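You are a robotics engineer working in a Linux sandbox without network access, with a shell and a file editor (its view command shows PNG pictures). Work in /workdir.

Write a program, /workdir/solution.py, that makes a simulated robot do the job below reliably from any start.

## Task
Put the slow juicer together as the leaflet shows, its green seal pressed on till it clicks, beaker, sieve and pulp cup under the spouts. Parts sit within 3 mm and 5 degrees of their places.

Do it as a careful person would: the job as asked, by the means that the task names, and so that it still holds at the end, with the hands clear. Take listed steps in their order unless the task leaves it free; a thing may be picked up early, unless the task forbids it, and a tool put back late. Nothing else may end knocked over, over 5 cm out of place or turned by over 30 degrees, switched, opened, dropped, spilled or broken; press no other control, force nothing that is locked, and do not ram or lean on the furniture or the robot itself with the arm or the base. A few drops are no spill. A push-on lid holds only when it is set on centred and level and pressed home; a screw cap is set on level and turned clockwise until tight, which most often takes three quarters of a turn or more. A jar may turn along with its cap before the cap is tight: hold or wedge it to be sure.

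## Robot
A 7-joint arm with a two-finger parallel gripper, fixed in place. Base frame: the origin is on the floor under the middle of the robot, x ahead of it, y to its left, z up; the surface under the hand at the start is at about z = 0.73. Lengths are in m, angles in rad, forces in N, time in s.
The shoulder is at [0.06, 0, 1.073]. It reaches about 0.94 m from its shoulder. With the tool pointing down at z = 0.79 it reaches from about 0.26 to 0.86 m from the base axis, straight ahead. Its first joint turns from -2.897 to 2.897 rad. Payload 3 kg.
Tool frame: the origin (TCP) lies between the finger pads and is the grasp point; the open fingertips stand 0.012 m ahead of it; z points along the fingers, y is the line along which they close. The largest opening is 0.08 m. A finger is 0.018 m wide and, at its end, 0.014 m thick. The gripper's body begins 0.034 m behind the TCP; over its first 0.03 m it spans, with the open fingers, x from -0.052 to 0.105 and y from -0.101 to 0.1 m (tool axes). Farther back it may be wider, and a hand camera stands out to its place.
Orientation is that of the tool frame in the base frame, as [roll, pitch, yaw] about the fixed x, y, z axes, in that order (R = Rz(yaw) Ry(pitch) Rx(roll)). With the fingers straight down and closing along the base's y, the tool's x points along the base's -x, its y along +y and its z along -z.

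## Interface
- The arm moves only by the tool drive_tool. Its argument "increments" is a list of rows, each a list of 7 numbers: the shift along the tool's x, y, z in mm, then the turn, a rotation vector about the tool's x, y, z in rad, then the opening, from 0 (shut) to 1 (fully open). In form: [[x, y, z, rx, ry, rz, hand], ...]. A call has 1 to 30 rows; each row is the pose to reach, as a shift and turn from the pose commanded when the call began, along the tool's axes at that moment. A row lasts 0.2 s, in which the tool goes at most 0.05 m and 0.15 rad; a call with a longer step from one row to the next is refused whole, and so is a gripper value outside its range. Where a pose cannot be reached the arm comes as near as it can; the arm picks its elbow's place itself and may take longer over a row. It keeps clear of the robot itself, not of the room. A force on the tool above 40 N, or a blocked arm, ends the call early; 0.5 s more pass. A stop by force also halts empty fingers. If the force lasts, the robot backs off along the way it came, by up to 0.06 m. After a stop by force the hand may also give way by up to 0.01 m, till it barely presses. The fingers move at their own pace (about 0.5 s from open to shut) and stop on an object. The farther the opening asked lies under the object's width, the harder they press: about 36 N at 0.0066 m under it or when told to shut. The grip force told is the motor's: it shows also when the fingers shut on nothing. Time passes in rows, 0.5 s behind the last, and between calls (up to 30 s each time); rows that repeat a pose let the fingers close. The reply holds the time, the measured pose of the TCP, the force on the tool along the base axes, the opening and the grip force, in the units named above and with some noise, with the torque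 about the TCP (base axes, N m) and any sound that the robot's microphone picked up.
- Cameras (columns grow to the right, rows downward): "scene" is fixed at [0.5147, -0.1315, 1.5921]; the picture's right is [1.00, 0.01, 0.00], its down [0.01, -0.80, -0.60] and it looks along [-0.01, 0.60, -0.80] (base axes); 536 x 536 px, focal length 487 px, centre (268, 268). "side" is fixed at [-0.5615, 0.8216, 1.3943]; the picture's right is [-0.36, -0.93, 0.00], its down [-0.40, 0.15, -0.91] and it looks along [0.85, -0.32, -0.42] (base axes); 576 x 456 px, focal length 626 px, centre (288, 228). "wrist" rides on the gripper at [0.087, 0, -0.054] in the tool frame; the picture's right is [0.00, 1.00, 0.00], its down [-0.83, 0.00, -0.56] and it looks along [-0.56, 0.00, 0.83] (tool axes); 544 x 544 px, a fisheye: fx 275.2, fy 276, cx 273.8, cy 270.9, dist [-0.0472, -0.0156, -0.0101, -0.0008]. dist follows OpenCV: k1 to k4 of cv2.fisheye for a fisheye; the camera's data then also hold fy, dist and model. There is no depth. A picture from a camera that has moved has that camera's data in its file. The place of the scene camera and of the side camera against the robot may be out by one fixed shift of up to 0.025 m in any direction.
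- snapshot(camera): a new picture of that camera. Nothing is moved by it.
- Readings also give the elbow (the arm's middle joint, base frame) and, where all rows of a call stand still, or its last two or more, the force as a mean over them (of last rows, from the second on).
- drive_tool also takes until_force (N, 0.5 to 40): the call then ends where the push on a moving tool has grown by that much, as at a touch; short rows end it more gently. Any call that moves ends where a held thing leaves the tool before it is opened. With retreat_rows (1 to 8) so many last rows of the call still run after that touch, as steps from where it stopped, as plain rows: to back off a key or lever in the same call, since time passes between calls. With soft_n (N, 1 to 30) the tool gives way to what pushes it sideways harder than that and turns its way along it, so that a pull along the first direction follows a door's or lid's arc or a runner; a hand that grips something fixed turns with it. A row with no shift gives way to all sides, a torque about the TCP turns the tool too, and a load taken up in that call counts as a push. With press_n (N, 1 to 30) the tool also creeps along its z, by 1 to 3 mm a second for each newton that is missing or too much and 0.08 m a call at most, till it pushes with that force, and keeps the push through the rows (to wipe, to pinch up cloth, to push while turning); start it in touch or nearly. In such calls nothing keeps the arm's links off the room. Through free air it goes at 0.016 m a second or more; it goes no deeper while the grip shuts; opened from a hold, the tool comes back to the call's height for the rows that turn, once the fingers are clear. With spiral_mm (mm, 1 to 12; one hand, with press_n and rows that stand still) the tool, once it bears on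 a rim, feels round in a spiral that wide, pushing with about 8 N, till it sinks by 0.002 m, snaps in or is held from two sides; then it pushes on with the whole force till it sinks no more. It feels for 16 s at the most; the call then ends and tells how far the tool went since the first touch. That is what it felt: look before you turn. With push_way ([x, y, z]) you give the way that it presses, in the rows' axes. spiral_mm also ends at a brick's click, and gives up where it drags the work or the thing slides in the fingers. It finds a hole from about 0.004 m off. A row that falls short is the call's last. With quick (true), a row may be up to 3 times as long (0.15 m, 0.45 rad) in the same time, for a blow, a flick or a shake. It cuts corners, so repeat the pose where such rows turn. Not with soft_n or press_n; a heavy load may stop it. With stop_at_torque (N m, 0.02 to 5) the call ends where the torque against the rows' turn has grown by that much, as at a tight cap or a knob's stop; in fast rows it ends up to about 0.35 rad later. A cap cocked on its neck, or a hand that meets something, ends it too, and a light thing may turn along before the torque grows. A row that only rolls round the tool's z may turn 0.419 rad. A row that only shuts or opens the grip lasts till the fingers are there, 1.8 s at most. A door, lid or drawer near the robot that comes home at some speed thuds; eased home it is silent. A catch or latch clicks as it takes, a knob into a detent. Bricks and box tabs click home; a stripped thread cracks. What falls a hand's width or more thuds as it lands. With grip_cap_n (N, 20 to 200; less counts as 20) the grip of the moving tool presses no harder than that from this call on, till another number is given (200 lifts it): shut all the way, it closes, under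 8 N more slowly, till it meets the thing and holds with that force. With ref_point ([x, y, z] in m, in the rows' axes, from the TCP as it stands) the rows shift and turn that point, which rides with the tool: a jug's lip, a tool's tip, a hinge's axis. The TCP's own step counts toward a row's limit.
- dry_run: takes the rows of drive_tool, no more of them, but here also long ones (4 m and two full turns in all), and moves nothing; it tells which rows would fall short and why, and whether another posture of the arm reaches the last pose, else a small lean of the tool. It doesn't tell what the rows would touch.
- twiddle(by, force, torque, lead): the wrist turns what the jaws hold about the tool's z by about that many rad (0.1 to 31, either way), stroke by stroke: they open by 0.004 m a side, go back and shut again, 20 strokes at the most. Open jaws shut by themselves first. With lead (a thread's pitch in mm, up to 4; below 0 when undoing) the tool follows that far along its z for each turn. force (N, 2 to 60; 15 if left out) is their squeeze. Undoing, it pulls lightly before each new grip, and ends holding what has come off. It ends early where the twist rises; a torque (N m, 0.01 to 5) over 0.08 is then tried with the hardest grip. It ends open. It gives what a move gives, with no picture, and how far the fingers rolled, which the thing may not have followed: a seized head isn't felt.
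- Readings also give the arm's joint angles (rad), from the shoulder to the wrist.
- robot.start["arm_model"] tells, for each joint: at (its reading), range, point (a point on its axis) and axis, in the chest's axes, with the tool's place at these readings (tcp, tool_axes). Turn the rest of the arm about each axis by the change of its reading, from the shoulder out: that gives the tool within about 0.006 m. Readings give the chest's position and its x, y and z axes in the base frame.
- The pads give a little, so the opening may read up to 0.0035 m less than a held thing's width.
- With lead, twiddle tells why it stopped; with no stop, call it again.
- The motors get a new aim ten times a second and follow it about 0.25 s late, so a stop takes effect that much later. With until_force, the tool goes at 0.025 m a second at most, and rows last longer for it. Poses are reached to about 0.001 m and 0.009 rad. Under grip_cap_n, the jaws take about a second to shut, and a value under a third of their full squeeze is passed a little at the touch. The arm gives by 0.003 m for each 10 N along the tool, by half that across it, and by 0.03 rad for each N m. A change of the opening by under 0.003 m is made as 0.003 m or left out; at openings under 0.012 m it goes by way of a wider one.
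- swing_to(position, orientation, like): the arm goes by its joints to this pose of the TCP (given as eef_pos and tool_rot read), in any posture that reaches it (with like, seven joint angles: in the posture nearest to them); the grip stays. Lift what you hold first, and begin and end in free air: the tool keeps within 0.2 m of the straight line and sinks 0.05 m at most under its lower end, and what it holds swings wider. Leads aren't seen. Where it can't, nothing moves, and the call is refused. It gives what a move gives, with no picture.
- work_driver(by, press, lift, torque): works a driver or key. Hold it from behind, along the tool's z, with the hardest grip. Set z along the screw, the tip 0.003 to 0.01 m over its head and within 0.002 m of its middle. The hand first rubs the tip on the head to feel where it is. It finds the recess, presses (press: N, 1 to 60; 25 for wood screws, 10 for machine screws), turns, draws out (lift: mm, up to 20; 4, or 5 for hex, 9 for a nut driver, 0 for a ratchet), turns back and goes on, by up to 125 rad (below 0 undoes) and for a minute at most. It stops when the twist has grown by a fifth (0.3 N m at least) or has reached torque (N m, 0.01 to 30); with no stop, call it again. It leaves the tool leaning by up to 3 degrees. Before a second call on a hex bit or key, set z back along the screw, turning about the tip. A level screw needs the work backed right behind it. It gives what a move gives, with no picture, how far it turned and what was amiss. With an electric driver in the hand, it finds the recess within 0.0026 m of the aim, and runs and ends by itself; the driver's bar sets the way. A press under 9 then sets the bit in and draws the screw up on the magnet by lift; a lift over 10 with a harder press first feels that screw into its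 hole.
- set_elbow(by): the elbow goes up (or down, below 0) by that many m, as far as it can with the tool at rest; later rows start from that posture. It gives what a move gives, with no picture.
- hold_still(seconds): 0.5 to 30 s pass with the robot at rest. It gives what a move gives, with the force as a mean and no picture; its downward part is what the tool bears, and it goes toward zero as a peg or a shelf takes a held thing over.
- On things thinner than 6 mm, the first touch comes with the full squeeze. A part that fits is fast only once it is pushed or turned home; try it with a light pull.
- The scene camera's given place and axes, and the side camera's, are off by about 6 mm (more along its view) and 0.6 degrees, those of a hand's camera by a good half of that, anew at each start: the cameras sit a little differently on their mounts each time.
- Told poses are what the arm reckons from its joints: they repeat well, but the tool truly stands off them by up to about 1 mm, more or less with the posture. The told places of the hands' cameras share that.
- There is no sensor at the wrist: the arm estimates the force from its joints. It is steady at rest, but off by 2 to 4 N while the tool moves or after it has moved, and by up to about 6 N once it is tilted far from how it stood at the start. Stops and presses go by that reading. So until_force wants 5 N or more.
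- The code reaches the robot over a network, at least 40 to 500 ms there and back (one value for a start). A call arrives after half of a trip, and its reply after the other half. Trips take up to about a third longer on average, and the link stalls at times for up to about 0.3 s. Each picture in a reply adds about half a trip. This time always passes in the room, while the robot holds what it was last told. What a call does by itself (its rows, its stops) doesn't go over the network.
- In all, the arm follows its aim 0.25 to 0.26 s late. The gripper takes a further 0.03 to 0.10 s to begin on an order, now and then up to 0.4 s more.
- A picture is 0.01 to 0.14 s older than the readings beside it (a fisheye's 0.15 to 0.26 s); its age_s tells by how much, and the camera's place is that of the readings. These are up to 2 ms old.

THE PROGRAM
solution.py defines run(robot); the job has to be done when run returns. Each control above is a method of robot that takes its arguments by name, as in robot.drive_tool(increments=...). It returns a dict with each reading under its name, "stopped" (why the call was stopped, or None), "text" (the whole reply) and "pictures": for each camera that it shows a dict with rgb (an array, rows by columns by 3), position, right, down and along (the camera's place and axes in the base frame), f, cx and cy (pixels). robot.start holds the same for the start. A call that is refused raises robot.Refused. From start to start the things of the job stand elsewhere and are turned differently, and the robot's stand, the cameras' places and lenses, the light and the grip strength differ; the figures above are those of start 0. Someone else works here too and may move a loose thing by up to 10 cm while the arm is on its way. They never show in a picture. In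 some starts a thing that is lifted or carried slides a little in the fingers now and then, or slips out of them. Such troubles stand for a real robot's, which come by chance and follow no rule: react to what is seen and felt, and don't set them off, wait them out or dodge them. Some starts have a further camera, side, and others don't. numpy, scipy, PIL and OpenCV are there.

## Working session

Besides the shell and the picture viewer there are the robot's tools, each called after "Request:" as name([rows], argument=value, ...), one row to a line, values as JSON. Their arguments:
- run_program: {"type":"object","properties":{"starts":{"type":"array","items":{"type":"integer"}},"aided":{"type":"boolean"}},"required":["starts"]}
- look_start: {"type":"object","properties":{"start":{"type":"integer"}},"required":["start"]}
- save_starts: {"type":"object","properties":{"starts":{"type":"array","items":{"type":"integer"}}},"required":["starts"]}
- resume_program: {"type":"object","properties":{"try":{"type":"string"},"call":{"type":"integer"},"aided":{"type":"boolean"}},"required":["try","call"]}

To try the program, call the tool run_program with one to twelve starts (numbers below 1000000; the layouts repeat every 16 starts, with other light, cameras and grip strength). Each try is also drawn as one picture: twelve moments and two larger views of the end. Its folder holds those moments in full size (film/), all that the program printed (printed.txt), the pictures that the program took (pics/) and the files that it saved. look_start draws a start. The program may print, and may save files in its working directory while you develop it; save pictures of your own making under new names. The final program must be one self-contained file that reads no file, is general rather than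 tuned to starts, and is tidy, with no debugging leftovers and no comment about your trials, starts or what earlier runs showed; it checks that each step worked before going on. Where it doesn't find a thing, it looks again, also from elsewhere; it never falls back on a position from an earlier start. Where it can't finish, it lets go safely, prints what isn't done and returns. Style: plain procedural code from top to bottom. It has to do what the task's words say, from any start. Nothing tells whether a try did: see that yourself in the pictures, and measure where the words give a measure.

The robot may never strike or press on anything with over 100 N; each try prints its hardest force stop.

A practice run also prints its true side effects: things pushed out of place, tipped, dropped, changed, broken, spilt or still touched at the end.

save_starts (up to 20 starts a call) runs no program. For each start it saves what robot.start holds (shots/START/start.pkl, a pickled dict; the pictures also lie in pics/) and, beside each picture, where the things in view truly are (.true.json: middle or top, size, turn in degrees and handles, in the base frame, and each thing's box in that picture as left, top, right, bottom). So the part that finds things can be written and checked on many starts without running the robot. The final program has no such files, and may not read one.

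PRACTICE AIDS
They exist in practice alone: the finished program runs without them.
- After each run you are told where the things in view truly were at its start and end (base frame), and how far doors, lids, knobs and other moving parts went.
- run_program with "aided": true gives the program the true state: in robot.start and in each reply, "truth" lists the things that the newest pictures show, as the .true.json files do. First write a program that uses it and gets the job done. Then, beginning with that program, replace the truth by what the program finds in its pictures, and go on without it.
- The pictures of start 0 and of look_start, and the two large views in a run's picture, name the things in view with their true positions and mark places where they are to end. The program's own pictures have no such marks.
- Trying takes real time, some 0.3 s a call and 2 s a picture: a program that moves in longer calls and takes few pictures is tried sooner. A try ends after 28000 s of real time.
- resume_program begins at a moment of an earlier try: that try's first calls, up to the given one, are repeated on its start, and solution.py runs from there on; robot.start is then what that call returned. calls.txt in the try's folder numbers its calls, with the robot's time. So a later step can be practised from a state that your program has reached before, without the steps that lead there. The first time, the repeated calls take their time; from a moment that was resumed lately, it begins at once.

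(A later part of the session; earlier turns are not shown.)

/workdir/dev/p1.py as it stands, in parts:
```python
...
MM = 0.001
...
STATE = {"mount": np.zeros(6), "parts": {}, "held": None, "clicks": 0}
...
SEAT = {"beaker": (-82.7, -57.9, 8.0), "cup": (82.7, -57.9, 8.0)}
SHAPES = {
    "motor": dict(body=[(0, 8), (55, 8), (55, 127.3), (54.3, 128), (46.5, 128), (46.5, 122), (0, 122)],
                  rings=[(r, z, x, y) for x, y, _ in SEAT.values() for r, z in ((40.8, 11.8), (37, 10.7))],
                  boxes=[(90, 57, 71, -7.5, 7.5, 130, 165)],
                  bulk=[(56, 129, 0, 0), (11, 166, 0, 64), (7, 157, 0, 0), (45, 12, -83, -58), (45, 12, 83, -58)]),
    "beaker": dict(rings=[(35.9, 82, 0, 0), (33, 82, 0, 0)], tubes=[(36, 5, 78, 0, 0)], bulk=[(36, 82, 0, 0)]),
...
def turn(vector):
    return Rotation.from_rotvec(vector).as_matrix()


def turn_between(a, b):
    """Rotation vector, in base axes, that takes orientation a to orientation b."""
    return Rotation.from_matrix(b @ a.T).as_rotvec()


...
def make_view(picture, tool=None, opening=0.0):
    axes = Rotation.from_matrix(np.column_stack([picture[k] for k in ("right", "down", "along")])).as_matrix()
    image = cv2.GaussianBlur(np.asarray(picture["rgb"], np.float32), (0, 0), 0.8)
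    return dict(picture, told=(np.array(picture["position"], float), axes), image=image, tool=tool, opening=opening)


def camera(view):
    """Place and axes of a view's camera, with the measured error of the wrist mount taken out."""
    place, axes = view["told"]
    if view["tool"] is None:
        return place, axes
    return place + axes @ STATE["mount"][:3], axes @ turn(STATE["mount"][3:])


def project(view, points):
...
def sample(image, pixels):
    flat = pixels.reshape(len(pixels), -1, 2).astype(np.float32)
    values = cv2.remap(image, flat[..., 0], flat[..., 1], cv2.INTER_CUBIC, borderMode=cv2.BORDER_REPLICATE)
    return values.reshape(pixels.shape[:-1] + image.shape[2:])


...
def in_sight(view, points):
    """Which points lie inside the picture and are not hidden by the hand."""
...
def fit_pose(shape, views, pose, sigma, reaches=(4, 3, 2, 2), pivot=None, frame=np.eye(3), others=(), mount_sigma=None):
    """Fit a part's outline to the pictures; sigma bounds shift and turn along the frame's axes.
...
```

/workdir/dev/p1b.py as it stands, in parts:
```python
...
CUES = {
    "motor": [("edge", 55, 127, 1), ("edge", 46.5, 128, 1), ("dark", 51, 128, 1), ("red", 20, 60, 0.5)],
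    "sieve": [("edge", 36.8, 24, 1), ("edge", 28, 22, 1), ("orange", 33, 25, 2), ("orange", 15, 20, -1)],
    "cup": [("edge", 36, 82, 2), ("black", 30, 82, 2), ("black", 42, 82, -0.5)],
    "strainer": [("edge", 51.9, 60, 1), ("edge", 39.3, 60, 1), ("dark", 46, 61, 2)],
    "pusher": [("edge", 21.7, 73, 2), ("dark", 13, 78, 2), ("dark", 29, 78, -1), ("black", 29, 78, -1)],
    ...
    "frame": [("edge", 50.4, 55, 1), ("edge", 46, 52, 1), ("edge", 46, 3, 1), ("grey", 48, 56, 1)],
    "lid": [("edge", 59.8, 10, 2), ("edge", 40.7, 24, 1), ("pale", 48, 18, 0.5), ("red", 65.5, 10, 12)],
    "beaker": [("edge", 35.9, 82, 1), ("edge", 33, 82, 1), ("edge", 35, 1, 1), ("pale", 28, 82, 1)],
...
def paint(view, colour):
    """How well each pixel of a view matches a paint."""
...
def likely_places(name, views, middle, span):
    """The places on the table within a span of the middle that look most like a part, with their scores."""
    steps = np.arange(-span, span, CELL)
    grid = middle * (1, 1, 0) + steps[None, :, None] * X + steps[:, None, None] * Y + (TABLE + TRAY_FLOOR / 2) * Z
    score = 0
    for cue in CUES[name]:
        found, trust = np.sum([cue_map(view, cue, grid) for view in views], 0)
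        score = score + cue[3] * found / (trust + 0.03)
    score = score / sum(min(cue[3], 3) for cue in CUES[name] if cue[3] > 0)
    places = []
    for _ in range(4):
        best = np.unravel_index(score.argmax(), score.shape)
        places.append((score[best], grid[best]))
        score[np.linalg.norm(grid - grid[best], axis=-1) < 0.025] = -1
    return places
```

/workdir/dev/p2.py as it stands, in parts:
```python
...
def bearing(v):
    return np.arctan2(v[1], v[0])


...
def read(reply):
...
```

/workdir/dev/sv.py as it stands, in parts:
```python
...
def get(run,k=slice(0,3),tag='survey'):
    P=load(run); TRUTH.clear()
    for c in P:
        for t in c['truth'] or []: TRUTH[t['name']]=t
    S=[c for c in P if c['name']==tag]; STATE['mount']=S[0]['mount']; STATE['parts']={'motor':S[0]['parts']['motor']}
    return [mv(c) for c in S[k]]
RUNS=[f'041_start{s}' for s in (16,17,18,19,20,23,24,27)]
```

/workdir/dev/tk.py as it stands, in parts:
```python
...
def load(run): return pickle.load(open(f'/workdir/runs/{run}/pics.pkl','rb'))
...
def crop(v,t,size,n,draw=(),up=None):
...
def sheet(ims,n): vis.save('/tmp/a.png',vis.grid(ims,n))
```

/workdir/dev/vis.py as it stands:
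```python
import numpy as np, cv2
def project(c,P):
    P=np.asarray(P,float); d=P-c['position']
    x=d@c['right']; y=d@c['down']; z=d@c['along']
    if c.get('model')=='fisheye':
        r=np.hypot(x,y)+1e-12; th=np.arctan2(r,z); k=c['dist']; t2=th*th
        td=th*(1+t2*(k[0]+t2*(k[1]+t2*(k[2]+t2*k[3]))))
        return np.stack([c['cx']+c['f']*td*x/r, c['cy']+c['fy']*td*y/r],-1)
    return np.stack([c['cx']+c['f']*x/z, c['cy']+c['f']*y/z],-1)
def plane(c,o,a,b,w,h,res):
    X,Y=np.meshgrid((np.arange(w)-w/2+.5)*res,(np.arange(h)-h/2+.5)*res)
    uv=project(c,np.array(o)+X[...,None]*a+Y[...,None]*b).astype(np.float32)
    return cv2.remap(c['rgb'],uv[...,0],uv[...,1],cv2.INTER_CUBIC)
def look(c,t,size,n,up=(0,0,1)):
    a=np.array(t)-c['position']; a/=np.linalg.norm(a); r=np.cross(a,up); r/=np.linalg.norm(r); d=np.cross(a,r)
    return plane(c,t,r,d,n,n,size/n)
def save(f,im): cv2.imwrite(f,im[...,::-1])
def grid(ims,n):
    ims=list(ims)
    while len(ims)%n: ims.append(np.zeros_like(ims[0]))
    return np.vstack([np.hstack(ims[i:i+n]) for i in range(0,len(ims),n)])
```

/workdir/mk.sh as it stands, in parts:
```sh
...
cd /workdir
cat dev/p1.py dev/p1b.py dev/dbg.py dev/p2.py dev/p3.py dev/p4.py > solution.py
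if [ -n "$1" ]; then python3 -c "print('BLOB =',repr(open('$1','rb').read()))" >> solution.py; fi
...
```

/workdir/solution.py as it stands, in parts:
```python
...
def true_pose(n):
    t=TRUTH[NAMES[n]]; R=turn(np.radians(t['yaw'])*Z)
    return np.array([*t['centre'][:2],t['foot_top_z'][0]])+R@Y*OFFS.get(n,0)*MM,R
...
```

```bash
cd /workdir; cat dev/p4.py dev/e.py dev/sv.py dev/tk.py; cat /tmp/t1.py
```

```text
# ---------------------------------------------------------------- measuring
def compose(outer, inner):
    return outer[0] + outer[1] @ inner[0], outer[1] @ inner[1]


def inverse(pose):
    return -pose[0] @ pose[1], pose[1].T


def view_pose(target, heading, lean, distance):
    axes = hand_axes(heading, lean)
    return target - distance * axes[:, 2], axes


def neighbours(name):
    """The parts that may hide a given one."""
    near = [(SHAPES[other], pose) for other, pose in STATE["parts"].items()
            if other != name and np.linalg.norm(pose[0] - STATE["parts"][name][0]) < 0.2]
    if STATE["held"]:
        near.append((SHAPES[STATE["held"]], compose(STATE["tool"], STATE["grip"])))
    return near


def calibrate():
    """Measure the motor and the wrist camera's mount together, from views all round."""
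    foot, axes = STATE["parts"]["motor"]
    views, cylinders = [], columns()
    TAG[0] = "calibrate"  # DEV
    for roll, lean, distance in ((-80, 0, 0.08), (-30, -25, 0.14), (0, 0, 0.08), (45, 20, 0.15), (90, 0, 0.08), (120, -25, 0.14), (170, 0, 0.08)):
        tool = view_pose(foot + 0.125 * Z, bearing(foot) + np.radians(roll), np.radians(lean), distance)
        if np.isfinite(tool_cost(tool, WIDEST, cylinders)):
            travel(tool)
            views.append(look())
    pose, support = fit_pose(SHAPES["motor"], views, (foot, axes), (0.01, 0.01, 0.0003, 0, 0, 0.1), (12, 9, 6, 4, 3, 2, 2, 2),
                             mount_sigma=(0.005, 0.005, 0.005, 0.01, 0.01, 0.01))
    print("   motor", pp(pose), support, len(views), STATE["mount"] * 1000)  # DEV
    STATE["parts"]["motor"] = pose


def refit(name, views, sigma, reaches=(8, 5, 3, 2, 2)):
    pose, support = fit_pose(SHAPES[name], views, STATE["parts"][name], sigma, reaches, others=neighbours(name))
    STATE["parts"][name] = pose
    print("   fit", name, pp(pose), round(support, 2))  # DEV
    return support


def measure_grip(view):
    """Where the held part really sits in the fingers."""
    name, tool = STATE["held"], STATE["tool"]
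    sigma = (0.002, 0.0005, 0.002, 0.02, 0.06, 0.02 if "boxes" in SHAPES[name] else 0)
    pose, support = fit_pose(SHAPES[name], [view], compose(tool, STATE["grip"]), sigma, (6, 4, 3, 2, 2), tool[0], tool[1])
    STATE["grip"] = compose(inverse(tool), pose)
    print("   grip", name, STATE["grip"][0] * 1000, np.degrees(tipping(-Z, STATE["grip"][1][:, 2])), round(support, 2))  # DEV
    return support


# ---------------------------------------------------------------- taking and placing
# spot: where the TCP goes, in the part's frame; jaws: opening on the way in, opening asked, width held (mm)
GRIPS = {
    "beaker": dict(spot=(0, 0, 78), jaws=(80, 0, 71)),
    "cup": dict(spot=(0, 0, 78), jaws=(80, 0, 71)),
    "sieve": dict(spot=(0, 0, 25), jaws=(80, 0, 73)),
    "bowl": dict(spot=(54.5, 0, 66), jaws=(30, 0, 3)),
    "stopper": dict(spot=(0, 0, 24), jaws=(36, 0, 17)),
    "seal": dict(spot=(0, 0, 16.5), jaws=(44, 31, 31)),
    "frame": dict(spot=(0, 0, 59), jaws=(46, 80, 63)),
    "strainer": dict(spot=(0, 0, 65), jaws=(34, 80, 50)),
    "auger": dict(spot=(0, 0, 73), jaws=(40, 0, 19)),
    "lid": dict(spot=(0, -16, 86), jaws=(64, 0, 41)),
    "pusher": dict(spot=(0, 0, 78), jaws=(64, 0, 43)),
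}
INSIDE = ("motor", "bowl", "seal", "frame", "strainer", "auger")
HEADINGS = np.radians(np.arange(0, 360, 10))


def grip_pose(name, heading, lean):
    return compose(STATE["parts"][name], (np.array(GRIPS[name]["spot"]) * MM, hand_axes(heading, lean)))


def choose_grip(name):
    cylinders, opening = columns(skip=[name]), max(GRIPS[name]["jaws"][0], GRIPS[name]["jaws"][2]) * MM
    headings = np.radians([90, 270]) if name == "bowl" else HEADINGS
    back = bearing(STATE["parts"]["motor"][1][:, 1]) - bearing(STATE["parts"][name][1][:, 0])
    return cheapest([(tool_cost(grip_pose(name, heading, lean), opening, cylinders) + 0.1 * abs(wrap(heading - back)), (heading, lean))
                     for heading in headings for lean in np.radians([0, -10, 10, -20, 20])])


def take(name):
    TAG[0] = "take " + name  # DEV
    way_in, asked, width = np.array(GRIPS[name]["jaws"]) * MM
    heading, lean = choose_grip(name)
    STATE["opening"] = WIDEST
    travel(shifted(grip_pose(name, heading, lean), 0.05 * Z))
    views = [look()]
    STATE["opening"] = way_in
    refit(name, views, (0.005, 0.005, 0.0003, 0, 0, 0.1 if "boxes" in SHAPES[name] else 0))
    tool = grip_pose(name, heading, lean)
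    settle(shifted(tool, 0.025 * Z), within=0.5 * MM)
    move(tool)
    set_jaws(asked, 30)
    st("gripped " + name)  # DEV
    STATE["held"], STATE["grip"] = name, compose(inverse(STATE["tool"]), STATE["parts"].pop(name))
    move(shifted(STATE["tool"], 0.03 * Z))


def tool_for(target):
    return compose(target, inverse(STATE["grip"]))


def spun(pose, angle):
    return pose[0], pose[1] @ turn(angle * Z)


def choose_spin(name, target, host):
    cylinders, opening = columns(skip=INSIDE if name in INSIDE[2:] else ()), STATE["width"] + 0.008
    back = bearing(STATE["parts"]["motor"][1][:, 1])
    tools = {spin: tool_for(spun(target, spin)) for spin in ([0] if "boxes" in SHAPES[name] else HEADINGS)}
    return cheapest([(tool_cost(tool, opening, cylinders) + 0.1 * abs(wrap(as_numbers(tool)[6] - back)), spin) for spin, tool in tools.items()])


def home(name):
    host, offset = HOMES[name]
    return compose(STATE["parts"][host], (np.array(offset) * MM, np.eye(3)))


HOMES = {"beaker": ("motor", SEAT["beaker"]), "cup": ("motor", SEAT["cup"]), "sieve": ("beaker", (0, 0, 66)), "bowl": ("motor", (0, 0, 122)),
         "stopper": ("bowl", (-66, -46, 27)), "seal": ("bowl", (0, 0, 10)), "frame": ("bowl", (0, 0, 10)), "strainer": ("bowl", (0, 0, 10)),
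         "auger": ("bowl", (0, 0, 10)), "lid": ("bowl", (0, 0, 75)), "pusher": ("lid", (0, -16, 29))}
ENTRY = {"beaker": 5, "cup": 5, "sieve": 18, "bowl": 37, "stopper": 10, "seal": 25, "frame": 66, "strainer": 66, "auger": 66, "lid": 8, "pusher": 67}


def put(name):
    TAG[0] = "put " + name  # DEV
    host = HOMES[name][0]
    spin = choose_spin(name, home(name), host)
    travel(shifted(tool_for(spun(home(name), spin)), (ENTRY[name] + 15) * MM * Z))
    measure_grip(look())
    tool = tool_for(spun(home(name), spin))
    settle(shifted(tool, (ENTRY[name] + 4) * MM * Z))
    feel(-(ENTRY[name] + 8) * MM * Z, 6, 4 * MM)
    st(f"down {name}: high by {(STATE['tool'][0] - tool[0])[2] * 1000:.1f}")  # DEV
    STATE["parts"][name] = compose(STATE["tool"], STATE["grip"])
    set_jaws(GRIPS[name]["jaws"][0] * MM)
    STATE["held"] = None
    move(shifted(STATE["tool"], 0.04 * Z))
    look(); show(name)  # DEV


def begin(robot):
    STATE["robot"] = robot
    read(robot.start)
    STATE["opening"] = min(STATE["width"], WIDEST)
    note_truth(robot.start)  # DEV


def run(robot):
    try:
        begin(robot); STATE['opening']=WIDEST
        pickle.dump(robot.start,open('start.pkl','wb'))
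        find('motor'); foot,axes=STATE['parts']['motor']
        def station(u,v):
            p=foot+axes@(u,v,0); travel(within_reach(at_height((p,hand_axes(bearing(p),np.radians(-15))),1.08))); return look()
        TAG[0]='first'; station(0,-.03)
        calibrate(); TAG[0]='survey'
        for u,v in ((-.26,-.03),(0,-.03),(.26,-.03),(.36,-.12),(.13,.1),(-.13,.1),(-.36,-.12)): station(u,v)
    finally:
        dump()
exec(open('/workdir/dev/tk.py').read())
def get(run,k=slice(0,3),tag='survey'):
    P=load(run); TRUTH.clear()
    for c in P:
        for t in c['truth'] or []: TRUTH[t['name']]=t
    S=[c for c in P if c['name']==tag]; STATE['mount']=S[0]['mount']; STATE['parts']={'motor':S[0]['parts']['motor']}
    return [mv(c) for c in S[k]]
RUNS=[f'041_start{s}' for s in (16,17,18,19,20,23,24,27)]
import sys,pickle; sys.path.insert(0,'/workdir/dev')
exec(''.join(open(f'/workdir/dev/{f}.py').read() for f in ('p1','p1b','dbg','p2','p3','p4')))
import vis
np.set_printoptions(precision=2,suppress=True,linewidth=200)
U=np.array([1,-1,0])/2**.5; V=np.array([1,1,0])/2**.5
def load(run): return pickle.load(open(f'/workdir/runs/{run}/pics.pkl','rb'))
def mv(c): return make_view(c,c['tool'],c.get('width',0.08))
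def crop(v,t,size,n,draw=(),up=None):
    eye=camera(v)[0]; a=unit(t-eye); r=unit(np.cross(a,up if up is not None else Z if abs(a[2])<.995 else V)); d=np.cross(a,r)
    g=(np.arange(n)-n/2+.5)*size/n; P=t+g[None,:,None]*r+g[:,None,None]*d
    im=sample(np.ascontiguousarray(v['rgb']),project(v,P)).copy()
    for it in draw:
        p=outline(it[0],it[1],v)[0] if isinstance(it,tuple) else it
        q=eye+(p-eye)*(((t-eye)@a)/((p-eye)@a))[:,None]-t
        for x,y in zip(q@r,q@d): cv2.circle(im,(int(round((x/size*n+n/2-.5)*16)),int(round((y/size*n+n/2-.5)*16))),14,(255,0,255),-1,cv2.LINE_AA,4)
    return im
def label(im,s): cv2.putText(im,s,(4,14),0,.45,(0,0,0),3); cv2.putText(im,s,(4,14),0,.45,(255,255,0),1); return im
def sheet(ims,n): vis.save('/tmp/a.png',vis.grid(ims,n))
exec(open('/workdir/dev/sv.py').read())
import time
out={}
for r in RUNS:
    vs=get(r); t0=time.time()
    for n in CUES:
        pl=likely_places(n,vs,STATE['parts']['motor'][0],.5); tp=true_pose(n)[0]
        d=[np.linalg.norm((p-tp)[:2]) for s,p in pl]; good=[i for i in range(4) if d[i]<.012]
        out.setdefault(n,[]).append(f"{pl[good[0]][0]:.2f}/{max(pl[i][0] for i in range(4) if i not in good):.2f}({d[good[0]]*1000:.0f})" if good else f"MISS/{pl[0][0]:.2f}   ")
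    print(r,round(time.time()-t0,1),end='; ')
print()
for n,o in out.items(): print(f'{n:9s}',' '.join(o))
```

View /workdir/start0/pics/000_scene.png

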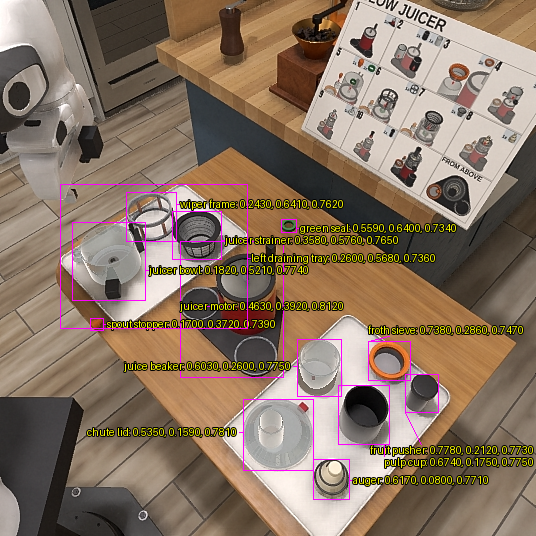

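```bash
cd /workdir; cat dev/vis.py; ls shots/0 shots/0/pics; for s in $(seq 0 15); do ls shots/$s/pics | grep -c png; done | tr '\n' ' '; python3 - <<'E'
import pickle,json
d=pickle.load(open('shots/0/start.pkl','rb'))
print({k:(type(v)) for k,v in d.items()})
for k,v in d['pictures'].items(): print(k,{a:(b if a!='rgb' else b.shape) for a,b in v.items()})
print(open('shots/0/pics/000_scene.true.json').read()[:1500])
E
```

```text
import numpy as np, cv2
def project(c,P):
    P=np.asarray(P,float); d=P-c['position']
    x=d@c['right']; y=d@c['down']; z=d@c['along']
    if c.get('model')=='fisheye':
        r=np.hypot(x,y)+1e-12; th=np.arctan2(r,z); k=c['dist']; t2=th*th
        td=th*(1+t2*(k[0]+t2*(k[1]+t2*(k[2]+t2*k[3]))))
        return np.stack([c['cx']+c['f']*td*x/r, c['cy']+c['fy']*td*y/r],-1)
    return np.stack([c['cx']+c['f']*x/z, c['cy']+c['f']*y/z],-1)
def plane(c,o,a,b,w,h,res):
    X,Y=np.meshgrid((np.arange(w)-w/2+.5)*res,(np.arange(h)-h/2+.5)*res)
    uv=project(c,np.array(o)+X[...,None]*a+Y[...,None]*b).astype(np.float32)
    return cv2.remap(c['rgb'],uv[...,0],uv[...,1],cv2.INTER_CUBIC)
def look(c,t,size,n,up=(0,0,1)):
    a=np.array(t)-c['position']; a/=np.linalg.norm(a); r=np.cross(a,up); r/=np.linalg.norm(r); d=np.cross(a,r)
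    return plane(c,t,r,d,n,n,size/n)
def save(f,im): cv2.imwrite(f,im[...,::-1])
def grid(ims,n):
    ims=list(ims)
    while len(ims)%n: ims.append(np.zeros_like(ims[0]))
    return np.vstack([np.hstack(ims[i:i+n]) for i in range(0,len(ims),n)])
shots/0:
pics
start.pkl

shots/0/pics:
000_scene.json
000_scene.png
000_scene.true.json
000_side.json
000_side.png
000_side.true.json
000_wrist.json
000_wrist.png
000_wrist.true.json
3 3 3 3 3 3 3 3 3 3 3 3 3 3 3 3 {'stopped': <class 'NoneType'>, 'text': <class 'str'>, 'time': <class 'float'>, 'eef_pos': <class 'list'>, 'tool_rot': <class 'list'>, 'contact_force': <class 'list'>, 'torque': <class 'list'>, 'grip_width': <class 'float'>, 'grip_force': <class 'float'>, 'joint angles': <class 'list'>, 'elbow': <class 'list'>, 'chest position': <class 'list'>, 'chest axes': <class 'list'>, 'pictures': <class 'dict'>, 'arm_model': <class 'dict'>}
scene {'position': array([ 0.5147, -0.1315,  1.5921]), 'right': array([1.    , 0.0093, 0.    ]), 'down': array([ 0.0074, -0.7989, -0.6015]), 'along': array([-0.0056,  0.6015, -0.7989]), 'f': 487.3, 'cx': 268.0, 'cy': 268.0, 'age_s': 0.078, 'rgb': (536, 536, 3)}
wrist {'position': array([0.1191, 0.4644, 1.1026]), 'right': array([-5.0e-04,  1.0e+00,  1.1e-03]), 'down': array([ 8.269e-01, -2.000e-04,  5.624e-01]), 'along': array([ 0.5624,  0.0012, -0.8269]), 'f': 275.2, 'cx': 273.8, 'cy': 270.9, 'fy': 276.0, 'dist': array([-0.0472, -0.0156, -0.0101, -0.0008]), 'model': 'fisheye', 'age_s': 0.245, 'rgb': (544, 544, 3)}
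side {'position': array([-0.5615,  0.8216,  1.3943]), 'right': array([-0.3585, -0.9335,  0.    ]), 'down': array([-0.3965,  0.1523, -0.9053]), 'along': array([ 0.8451, -0.3246, -0.4247]), 'f': 626.4, 'cx': 288.0, 'cy': 228.0, 'age_s': 0.106, 'rgb': (456, 576, 3)}
{"time_s": 0.0, "things": [{"name": "juicer motor", "centre": [0.463, 0.392, 0.812], "size": [0.249, 0.171, 0.165], "yaw": -45.0, "tilt": 0, "foot_top_z": [0.73, 0.895], "box": [180, 241, 283, 377]}, {"name": "juicer bowl", "centre": [0.182, 0.521, 0.774], "size": [0.163, 0.134, 0.08], "yaw": -45.0, "tilt": 0, "foot_top_z": [0.734, 0.814], "box": [72, 222, 145, 300]}, {"name": "wiper frame", "centre": [0.243, 0.641, 0.762], "size": [0.104, 0.104, 0.056], "yaw": -45.0, "tilt": 0, "foot_top_z": [0.734, 0.79], "box": [126, 192, 176, 241]}, {"name": "juicer strainer", "centre": [0.358, 0.576, 0.765], "size": [0.104, 0.104, 0.062], "yaw": -45.0, "tilt": 0, "foot_top_z": [0.734, 0.795], "box": [172, 211, 221, 259]}, {"name": "auger", "centre": [0.617, 0.08, 0.771], "size": [0.058, 0.058, 0.075], "yaw": -28.0, "tilt": 0, "foot_top_z": [0.734, 0.809], "box": [313, 459, 349, 499]}, {"name": "chute lid", "centre": [0.535, 0.159, 0.781], "size": [0.12, 0.131, 0.095], "yaw": -45.0, "tilt": 0, "foot_top_z": [0.734, 0.829], "box": [243, 399, 313, 470]}, {"name": "fruit pusher", "centre": [0.778, 0.212, 0.773], "size": [0.044, 0.044, 0.078], "yaw": -45.0, "tilt": 0, "foot_top_z": [0.734, 0.812], "box": [405, 374, 438, 412]}, {"name": "spout stopper", "centre": [0.17, 0.372, 0.739], "size": [0.018, 0.018, 0.022], "yaw": -41.0, "tilt": 90, "foot_top_z": [0.726, 0.751], "box": [90, 318, 103, 330]}, {"name": "juice beaker", "centre": [0.603, 0.26, 0.775], "size": [0.072, 0.072, 0.082], "yaw": -
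```

```bash
cd /workdir; python3 - <<'E'
import re
s=open('dev/p1b.py').read()
s=s.replace('''("pale", 48, 18, 0.5), ("red", 65.5, 10, 12)],''','''("pale", 48, 18, 1)],''')
s=s.replace("sum(min(cue[3], 3) for cue in CUES[name] if cue[3] > 0)","sum(cue[3] for cue in CUES[name] if cue[3] > 0)")
open('dev/p1b.py','w').write(s)
E
cat > /tmp/t2.py <<'E'
exec(open('/workdir/dev/sv.py').read())
import json,time
for s in range(16):
    d=pickle.load(open(f'/workdir/shots/{s}/start.pkl','rb'))
    TRUTH.clear()
    for t in json.load(open(f'/workdir/shots/{s}/pics/000_scene.true.json'))['things']: TRUTH[t['name']]=t
    tp=true_pose('motor')[0]; o=[]
    t0=time.time()
    for cam in ('scene',):
        v=make_view(d['pictures'][cam])
        pl=likely_places('motor',[v],np.array([.4,0,0]),.7)
        o.append(' '.join(f"{sc:.2f}({np.linalg.norm((p-tp)[:2])*1000:.0f})" for sc,p in pl))
    print(s,o,round(time.time()-t0,1))
E
python3 /tmp/t2.py; python3 /tmp/t1.py
```

```text
0 ['0.67(6) 0.46(541) 0.40(482) 0.35(161)'] 0.6
1 ['0.67(28) 0.46(557) 0.38(555) 0.37(19)'] 0.5
2 ['0.62(18) 0.39(493) 0.36(313) 0.36(470)'] 0.5
3 ['0.61(2) 0.44(423) 0.37(433) 0.36(407)'] 0.5
4 ['0.66(22) 0.42(241) 0.39(553) 0.37(490)'] 0.5
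5 ['0.63(10) 0.44(251) 0.38(446) 0.38(411)'] 0.5
6 ['0.63(9) 0.40(504) 0.36(30) 0.36(100)'] 0.5
7 ['0.67(26) 0.45(600) 0.42(633) 0.38(21)'] 0.5
8 ['0.64(14) 0.41(564) 0.40(536) 0.37(166)'] 0.5
9 ['0.61(17) 0.38(252) 0.37(512) 0.35(505)'] 0.5
10 ['0.60(8) 0.36(28) 0.33(131) 0.31(357)'] 0.5
11 ['0.61(19) 0.37(539) 0.36(257) 0.33(88)'] 0.4
12 ['0.69(2) 0.41(468) 0.38(169) 0.37(554)'] 0.4
13 ['0.60(9) 0.36(34) 0.29(348) 0.29(141)'] 0.4
14 ['0.65(5) 0.42(248) 0.38(470) 0.35(26)'] 0.4
15 ['0.65(19) 0.47(212) 0.34(330) 0.33(56)'] 0.4
041_start16 10.9; 041_start17 10.4; 041_start18 10.7; 041_start19 10.3; 041_start20 10.9; 041_start23 10.0; 041_start24 10.7; 041_start27 10.9; 
motor     0.59/0.39(2) 0.59/0.31(2) 0.58/0.37(3) 0.56/0.30(4) 0.58/0.32(3) 0.58/0.31(2) 0.59/0.34(1) 0.56/0.30(3)
sieve     0.77/0.29(1) 0.86/0.27(1) 0.88/0.29(2) 0.83/0.25(4) 0.87/0.26(4) 0.87/0.28(2) 0.87/0.27(1) 0.84/0.28(1)
cup       0.87/0.40(2) 0.89/0.42(0) 0.88/0.43(3) 0.86/0.40(3) 0.87/0.40(3) 0.91/0.42(1) 0.88/0.42(2) 0.75/0.38(1)
strainer  0.77/0.42(1) 0.81/0.41(1) 0.84/0.46(2) 0.81/0.38(3) 0.81/0.39(1) 0.84/0.37(1) 0.83/0.40(2) 0.79/0.32(2)
pusher    0.71/0.39(1) 0.69/0.45(2) 0.74/0.39(3) 0.72/0.36(3) 0.73/0.37(3) 0.74/0.38(1) 0.75/0.39(2) 0.69/0.36(2)
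bowl      0.65/0.40(3) 0.67/0.38(2) 0.63/0.40(3) 0.64/0.38(2) 0.62/0.39(1) 0.59/0.38(2) 0.65/0.41(1) 0.65/0.39(3)
frame     0.60/0.51(1) 0.71/0.52(0) 0.68/0.52(2) 0.69/0.55(2) 0.65/0.50(1) 0.69/0.51(1) 0.71/0.53(1) 0.65/0.50(2)
lid       0.57/0.48(3) 0.66/0.50(1) 0.68/0.55(1) 0.64/0.52(2) 0.65/0.48(1) 0.66/0.50(2) 0.69/0.53(2) 0.67/0.50(3)
beaker    0.66/0.55(0) 0.67/0.55(2) 0.69/0.58(2) 0.62/0.55(2) 0.66/0.55(2) 0.67/0.56(3) 0.68/0.58(2) 0.68/0.57(4)
auger     0.65/0.45(2) 0.61/0.44(4) 0.65/0.47(4) 0.67/0.42(3) 0.60/0.44(5) 0.65/0.42(2) 0.64/0.44(3) 0.64/0.44(3)
seal      0.71/0.18(5) 0.73/0.18(1) 0.71/0.18(3) 0.68/0.18(5) 0.72/0.17(3) 0.72/0.18(2) 0.75/0.18(1) 0.73/0.17(5)
stopper   0.58/0.46(2) 0.60/0.49(1) 0.78/0.50(2) 0.49/0.50(0) 0.75/0.50(1) 0.62/0.53(1) 0.65/0.50(2) 0.51/0.48(4)
```

```bash
cd /workdir; cat >> dev/p1b.py <<'E'


# Painted spots that tell which way a part faces.
MARKS = {"motor": ("dark", [(x + dx, y + dy, z) for x, y, z in SEAT.values() for dx, dy in ((0, 0), (22, 0), (-22, 0), (0, -22))]),
         "bowl": ("black", [(55, -39, 30), (61, -43, 30), (67, -47, 28)]),
         "lid": ("red", [(0, 63, 10), (0, 68, 10), (-4, 66, 10), (4, 66, 10)])}


def stances(name, views, place):
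    """First guesses at the pose of a part that seems to be at a place."""
    if name in MARKS:
        colour, spots = MARKS[name]
        spins = np.array([turn(angle * Z) for angle in np.radians(np.arange(0, 360, 3))])
        points = place + np.array(spots) * MM @ spins.transpose(0, 2, 1)
        match = sum((sample(paint(view, colour), project(view, points)) * in_sight(view, points)).sum(1) for view in views)
        return [(place, spins[np.argmax(match + np.roll(match, 1) + np.roll(match, -1))])]
    return [(place, np.eye(3))]


def find(name, views, middle, span):
    """The pose that suits a part best within a span of the middle, and its merit."""
    found = []
    for score, place in likely_places(name, views, middle, span):
        for pose in stances(name, views, place):
            pose, support = fit_pose(SHAPES[name], views, pose, (0.01, 0.01, 0.003, 0, 0, 0.1 * (name in MARKS)), (6, 4, 3, 2, 2))
            found.append((score, support, pose))
    return found
E
cat > /tmp/t3.py <<'E'
exec(open('/workdir/dev/sv.py').read())
import time
out={}
for r in RUNS:
    vs=get(r); t0=time.time()
    for n in CUES:
        f=find(n,vs,STATE['parts']['motor'][0],.5); tp=true_pose(n)
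        d=[np.linalg.norm((p[0]-tp[0])[:2]) for s,u,p in f]; good=[i for i in range(4) if d[i]<.012]
        if good:
            s,u,p=f[good[0]]; b=max((f[i] for i in range(4) if i not in good),key=lambda a:a[0]+a[1])
            out.setdefault(n,[]).append(f"{s:.2f}+{u:.2f}/{b[0]:.2f}+{b[1]:.2f}({d[good[0]]*1000:.0f},z{(p[0]-tp[0])[2]*1000:.1f}"+(f",{np.degrees(turn_between(tp[1],p[1])[2]):.0f}d" if n in MARKS else '')+')')
        else: out.setdefault(n,[]).append('MISS')
    print(r,round(time.time()-t0,1),end='; ')
print()
for n,o in out.items(): print(f'{n:9s}',' '.join(o))
E
python3 /tmp/t3.py
```

```text
Traceback (most recent call last):
  File "/tmp/t3.py", line 7, in <module>
    f=find(n,vs,STATE['parts']['motor'][0],.5); tp=true_pose(n)
TypeError: find() takes 1 positional argument but 4 were given
```

```bash
cd /workdir; sed -i 's/^def find(name, views, middle, span):/def candidates(name, views, middle, span):/' dev/p1b.py; sed -i 's/f=find(n,/f=candidates(n,/' /tmp/t3.py; python3 /tmp/t3.py
```

```text
041_start16 14.4; 041_start17 12.5; 041_start18 12.7; 041_start19 12.2; 041_start20 12.6; 041_start23 12.0; 041_start24 12.0; 041_start27 12.2; 
motor     0.59+0.64/0.39+0.19(2,z-1.4,-0d) 0.59+0.80/0.30+0.25(1,z-0.5,0d) 0.58+0.81/0.37+0.19(1,z-1.7,-0d) 0.56+0.57/0.27+0.27(3,z-1.0,0d) 0.58+0.63/0.26+0.27(1,z0.2,0d) 0.58+0.85/0.28+0.24(2,z-1.0,0d) 0.59+0.77/0.34+0.19(1,z-1.3,0d) 0.56+0.75/0.27+0.23(3,z-0.4,-0d)
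sieve     0.77+0.63/0.23+0.43(1,z-0.7) 0.86+0.72/0.27+0.44(1,z1.3) 0.88+0.80/0.29+0.48(2,z-1.5) 0.83+0.58/0.24+0.40(5,z0.2) 0.87+0.65/0.26+0.43(4,z0.7) 0.87+0.79/0.28+0.47(1,z-0.3) 0.87+0.74/0.26+0.42(2,z-0.6) 0.84+0.75/0.28+0.48(1,z0.2)
cup       0.87+0.48/0.40+0.23(1,z-3.7) 0.89+0.48/0.42+0.41(1,z-2.0) 0.88+0.52/0.43+0.22(1,z-2.7) 0.86+0.45/0.40+0.36(4,z-2.1) 0.87+0.44/0.40+0.38(3,z-0.9) 0.91+0.48/0.42+0.47(2,z-2.2) 0.88+0.41/0.42+0.40(2,z-3.1) 0.75+0.44/0.38+0.55(2,z-2.6)
strainer  0.77+0.71/0.42+0.20(1,z-0.4) 0.81+0.82/0.41+0.36(1,z0.1) 0.84+0.86/0.46+0.22(1,z-1.0) 0.81+0.63/0.38+0.32(3,z-0.3) 0.81+0.64/0.35+0.28(1,z0.0) 0.84+0.87/0.34+0.35(1,z-0.8) 0.83+0.83/0.40+0.30(1,z-0.8) 0.79+0.83/0.32+0.36(2,z-0.7)
pusher    0.71+0.69/0.30+0.40(1,z-3.4) 0.69+0.74/0.45+0.33(2,z-1.7) 0.74+0.72/0.35+0.39(3,z-3.8) 0.72+0.58/0.34+0.39(5,z-3.3) 0.73+0.67/0.37+0.32(4,z-2.7) 0.74+0.75/0.37+0.32(1,z-2.5) 0.75+0.78/0.39+0.30(3,z-2.7) 0.69+0.51/0.36+0.32(2,z-2.3)
bowl      0.65+0.30/0.40+0.26(2,z1.2,143d) 0.67+0.45/0.38+0.24(1,z-0.4,143d) 0.63+0.43/0.40+0.30(1,z0.0,156d) 0.64+0.37/0.38+0.26(1,z-0.6,152d) 0.62+0.38/0.38+0.27(1,z0.6,157d) 0.59+0.41/0.38+0.26(1,z-0.4,153d) 0.65+0.41/0.39+0.28(0,z-0.4,156d) 0.65+0.41/0.39+0.28(2,z-0.3,155d)
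frame     0.60+0.60/0.51+0.30(2,z-0.3) 0.71+0.65/0.52+0.31(1,z1.0) 0.68+0.64/0.52+0.34(2,z-0.2) 0.69+0.53/0.55+0.31(3,z-0.8) 0.65+0.54/0.50+0.35(2,z-3.1) 0.69+0.63/0.51+0.26(1,z-0.6) 0.71+0.63/0.53+0.33(1,z0.3) 0.65+0.63/0.50+0.35(2,z-0.4)
lid       0.57+0.43/0.47+0.35(3,z-3.0,-0d) 0.66+0.57/0.50+0.38(1,z-0.8,1d) 0.68+0.58/0.55+0.42(2,z-2.4,1d) 0.64+0.40/0.52+0.35(3,z-1.6,1d) 0.65+0.48/0.48+0.42(3,z-1.5,2d) 0.66+0.54/0.50+0.37(1,z-2.0,1d) 0.69+0.54/0.53+0.38(1,z-1.4,1d) 0.67+0.55/0.47+0.37(2,z-1.8,1d)
beaker    0.66+0.46/0.55+0.49(2,z-2.7) 0.67+0.57/0.55+0.49(1,z-0.7) 0.69+0.55/0.58+0.44(2,z-1.5) 0.62+0.43/0.55+0.41(4,z0.7) 0.66+0.50/0.55+0.45(3,z1.1) 0.67+0.56/0.56+0.50(1,z-0.9) 0.68+0.54/0.58+0.44(1,z-1.8) 0.68+0.54/0.55+0.50(0,z0.2)
auger     0.65+0.67/0.45+0.24(2,z-2.8) 0.61+0.65/0.44+0.40(4,z-2.9) 0.65+0.63/0.47+0.39(4,z-3.9) 0.67+0.66/0.42+0.35(5,z-2.8) 0.60+0.68/0.41+0.51(5,z-3.6) 0.65+0.65/0.42+0.43(4,z-3.3) 0.64+0.61/0.42+0.28(4,z-2.9) 0.64+0.65/0.41+0.45(5,z-3.1)
seal      0.71+0.55/0.17+0.39(2,z-0.5) 0.73+0.84/0.18+0.53(1,z-1.2) 0.71+0.79/0.18+0.39(2,z-0.2) 0.68+0.57/0.18+0.65(6,z-0.3) 0.72+0.62/0.17+0.39(4,z1.9) 0.72+0.76/0.17+0.41(1,z0.1) 0.75+0.80/0.18+0.43(2,z-1.4) 0.73+0.76/0.17+0.38(2,z0.5)
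stopper   0.58+0.56/0.43+0.47(4,z6.0) 0.60+0.95/0.49+0.43(1,z-0.7) 0.78+0.60/0.50+0.48(1,z0.4) 0.49+0.60/0.50+0.51(2,z-2.5) 0.75+0.82/0.50+0.42(2,z-1.2) 0.62+0.46/0.53+0.52(3,z4.2) 0.65+0.48/0.50+0.43(1,z6.0) 0.51+0.87/0.48+0.44(2,z-1.3)
```

```bash
cd /workdir; cat > /tmp/t4.py <<'E'
exec(open('/workdir/dev/sv.py').read())
ims=[]
for r in RUNS[:4]:
    vs=get(r); tp=true_pose('bowl')
    ims+= [crop(vs[0],tp[0]+.03*Z,.22,240,[(SHAPES['bowl'],tp)]),crop(vs[1],tp[0]+.03*Z,.22,240)]
    tp=true_pose('stopper'); k=np.argmin([np.linalg.norm(camera(v)[0]-tp[0]) for v in vs])
    ims+=[crop(vs[k],tp[0]+.01*Z,.1,240)]; tp=true_pose('lid'); ims+=[crop(vs[2],tp[0]+.03*Z,.2,240)]
    tp=true_pose('bowl'); P=tp[0]+np.array([(61,-43,30),(0,66,78)])*MM@tp[1].T; paint(vs[0],'black'); print(sample(vs[0]['tones'],project(vs[0],P[None])))
sheet(ims,4)
E
python3 /tmp/t4.py
```

```text
[[[0.67 1.03 1.11]
  [0.55 0.96 0.92]]]
[[[0.66 1.   1.02]
  [0.61 1.01 1.01]]]
[[[0.52 1.01 1.05]
  [0.54 0.99 0.99]]]
[[[0.64 1.01 1.07]
  [0.7  1.   0.98]]]
```

View /tmp/a.png

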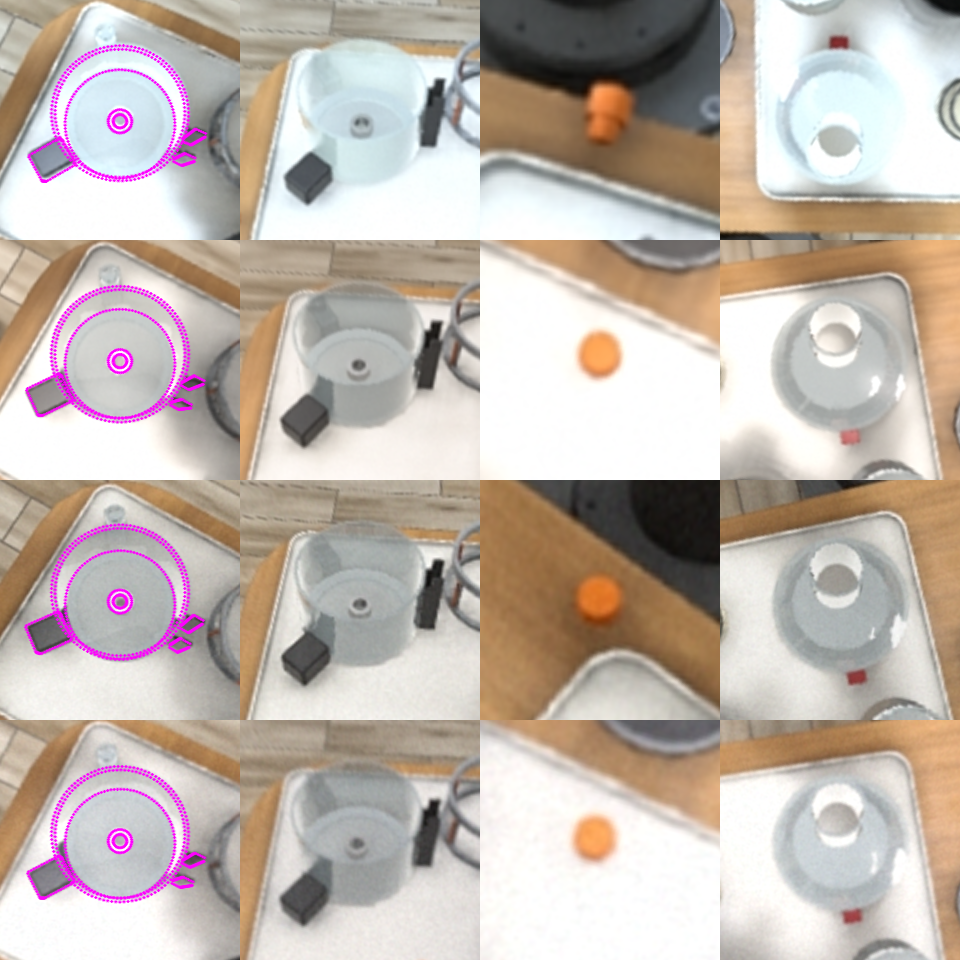

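```bash
cd /workdir; python3 - <<'E'
s=open('dev/p1b.py').read()
s=s[:s.index("\n\n# Painted spots")]
s+='''

def stances(name, place):
    """The ways in which a part may stand or lie at a place."""
    upright = [(place, np.eye(3))]
    if "boxes" in SHAPES[name]:
        return [(place, turn(angle * Z)) for angle in np.radians(np.arange(0, 360, 6))]
    if name == "stopper":
        lying = [turn(angle * Z) @ turn(np.pi / 2 * Y) for angle in np.radians(np.arange(0, 360, 20))]
        return upright + [(place + 9 * MM * Z - 13 * MM * axes[:, 2], axes) for axes in lying]
    return upright


def is_upright(pose):
    return pose[1][2, 2] > 0.9


def fit_on_table(name, views, pose, reaches, others=()):
    """Fit a part that rests on the table or on a tray."""
    spin = 0.15 if "boxes" in SHAPES[name] or not is_upright(pose) else 0
    return fit_pose(SHAPES[name], views, pose, (0.006, 0.006, 0.002, 0, 0, spin), reaches, others=others)


def candidates(name, views, middle, span):
    """The pose that suits a part best within a span of the middle, and its merit."""
    found = []
    for score, place in likely_places(name, views, middle, span):
        rough = sorted((fit_on_table(name, views, pose, (4,)) for pose in stances(name, place)), key=lambda fit: -fit[1])
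        pose, support = max((fit_on_table(name, views, pose, (4, 3, 2, 2)) for pose, _ in rough[:4]), key=lambda fit: fit[1])
        found.append((score, support, pose))
    return found
'''
open('dev/p1b.py','w').write(s)
E
cat > /tmp/t3.py <<'E'
exec(open('/workdir/dev/sv.py').read())
import time
out={}
for r in RUNS:
    vs=get(r); t0=time.time()
    for n in sys.argv[1:]:
        f=candidates(n,vs,STATE['parts']['motor'][0],.5); tp=true_pose(n)
        d=[np.linalg.norm((p[0]-tp[0])[:2]) for s,u,p in f]; good=[i for i in range(4) if d[i]<.02]
        if good:
            s,u,p=f[good[0]]; b=max((f[i] for i in range(4) if i not in good),key=lambda a:a[0]+a[1])
            out.setdefault(n,[]).append(f"{s:.2f}+{u:.2f}/{b[0]:.2f}+{b[1]:.2f}({d[good[0]]*1000:.0f},z{(p[0]-tp[0])[2]*1000:.1f}"+(f",{np.degrees(turn_between(tp[1],p[1])[2]):.0f}d" if 'boxes' in SHAPES[n] else '')+('' if is_upright(p) else f' LY{np.degrees(bearing(p[1][:,2])):.0f}')+')')
        else: out.setdefault(n,[]).append('MISS')
    tp=true_pose('stopper'); v=min(vs,key=lambda v:np.linalg.norm(camera(v)[0]-tp[0])); paint(v,'orange')
    print(r,round(time.time()-t0,1),sample(v['tones'],project(v,tp[0]+np.array([[(0,0,.018),(.02,0,0)]])))[0].ravel(), round(tp[0][2],3))
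print()
for n,o in out.items(): print(f'{n:9s}',' '.join(o))
E
python3 /tmp/t3.py motor bowl lid stopper
```

```text
041_start16 13.3 [0.94 0.54 0.27 0.59 0.75 0.55] 0.726
041_start17 13.6 [1.1  0.7  0.4  1.15 1.03 1.05] 0.734
041_start18 14.0 [1.07 0.55 0.19 0.67 0.74 0.5 ] 0.73
041_start19 13.7 [1.13 0.69 0.4  1.13 1.01 1.01] 0.734
041_start20 13.4 [1.23 0.62 0.31 1.16 1.01 1.  ] 0.734
041_start23 13.7 [1.11 0.63 0.33 0.82 0.78 0.56] 0.73
041_start24 14.1 [1.   0.55 0.22 0.6  0.74 0.51] 0.73
041_start27 14.2 [1.07 0.7  0.41 1.13 1.03 1.06] 0.734

motor     0.59+0.64/0.39+0.22(2,z-1.6,-0d) 0.59+0.80/0.30+0.25(1,z-0.5,0d) 0.58+0.80/0.37+0.26(1,z-1.8,-0d) 0.56+0.57/0.27+0.27(3,z-1.1,1d) 0.58+0.63/0.32+0.23(1,z0.0,0d) 0.58+0.85/0.29+0.26(2,z-1.1,0d) 0.59+0.77/0.34+0.20(1,z-1.4,0d) 0.56+0.75/0.27+0.29(3,z-0.5,-0d)
bowl      0.65+0.43/0.40+0.31(2,z0.9,-0d) 0.67+0.59/0.38+0.30(1,z-0.0,0d) 0.63+0.58/0.38+0.33(1,z-0.2,0d) 0.64+0.50/0.38+0.30(1,z-0.5,1d) 0.62+0.48/0.38+0.31(1,z0.5,1d) 0.59+0.54/0.38+0.30(1,z-0.6,-0d) 0.65+0.54/0.39+0.34(0,z-0.6,0d) 0.65+0.55/0.39+0.30(2,z-0.2,0d)
lid       0.57+0.43/0.47+0.38(3,z-3.2,-1d) 0.66+0.58/0.50+0.38(1,z-0.9,0d) 0.68+0.58/0.55+0.42(2,z-2.6,1d) 0.64+0.40/0.52+0.41(3,z-1.7,1d) 0.65+0.48/0.48+0.42(3,z-1.6,1d) 0.66+0.54/0.50+0.42(1,z-2.2,1d) 0.69+0.54/0.53+0.40(1,z-1.6,1d) 0.67+0.54/0.50+0.38(2,z-2.1,1d)
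stopper   0.58+0.62/0.43+0.48(9,z14.9 LY-134) 0.60+0.96/0.46+0.48(1,z-0.7) 0.78+0.61/0.50+0.50(1,z0.4) 0.49+0.58/0.50+0.51(2,z-2.2) 0.75+0.82/0.40+0.59(2,z-1.1) 0.62+0.72/0.53+0.44(13,z12.7 LY-103) 0.65+0.52/0.50+0.44(16,z10.1 LY82) 0.51+0.88/0.48+0.48(2,z-1.3)
```

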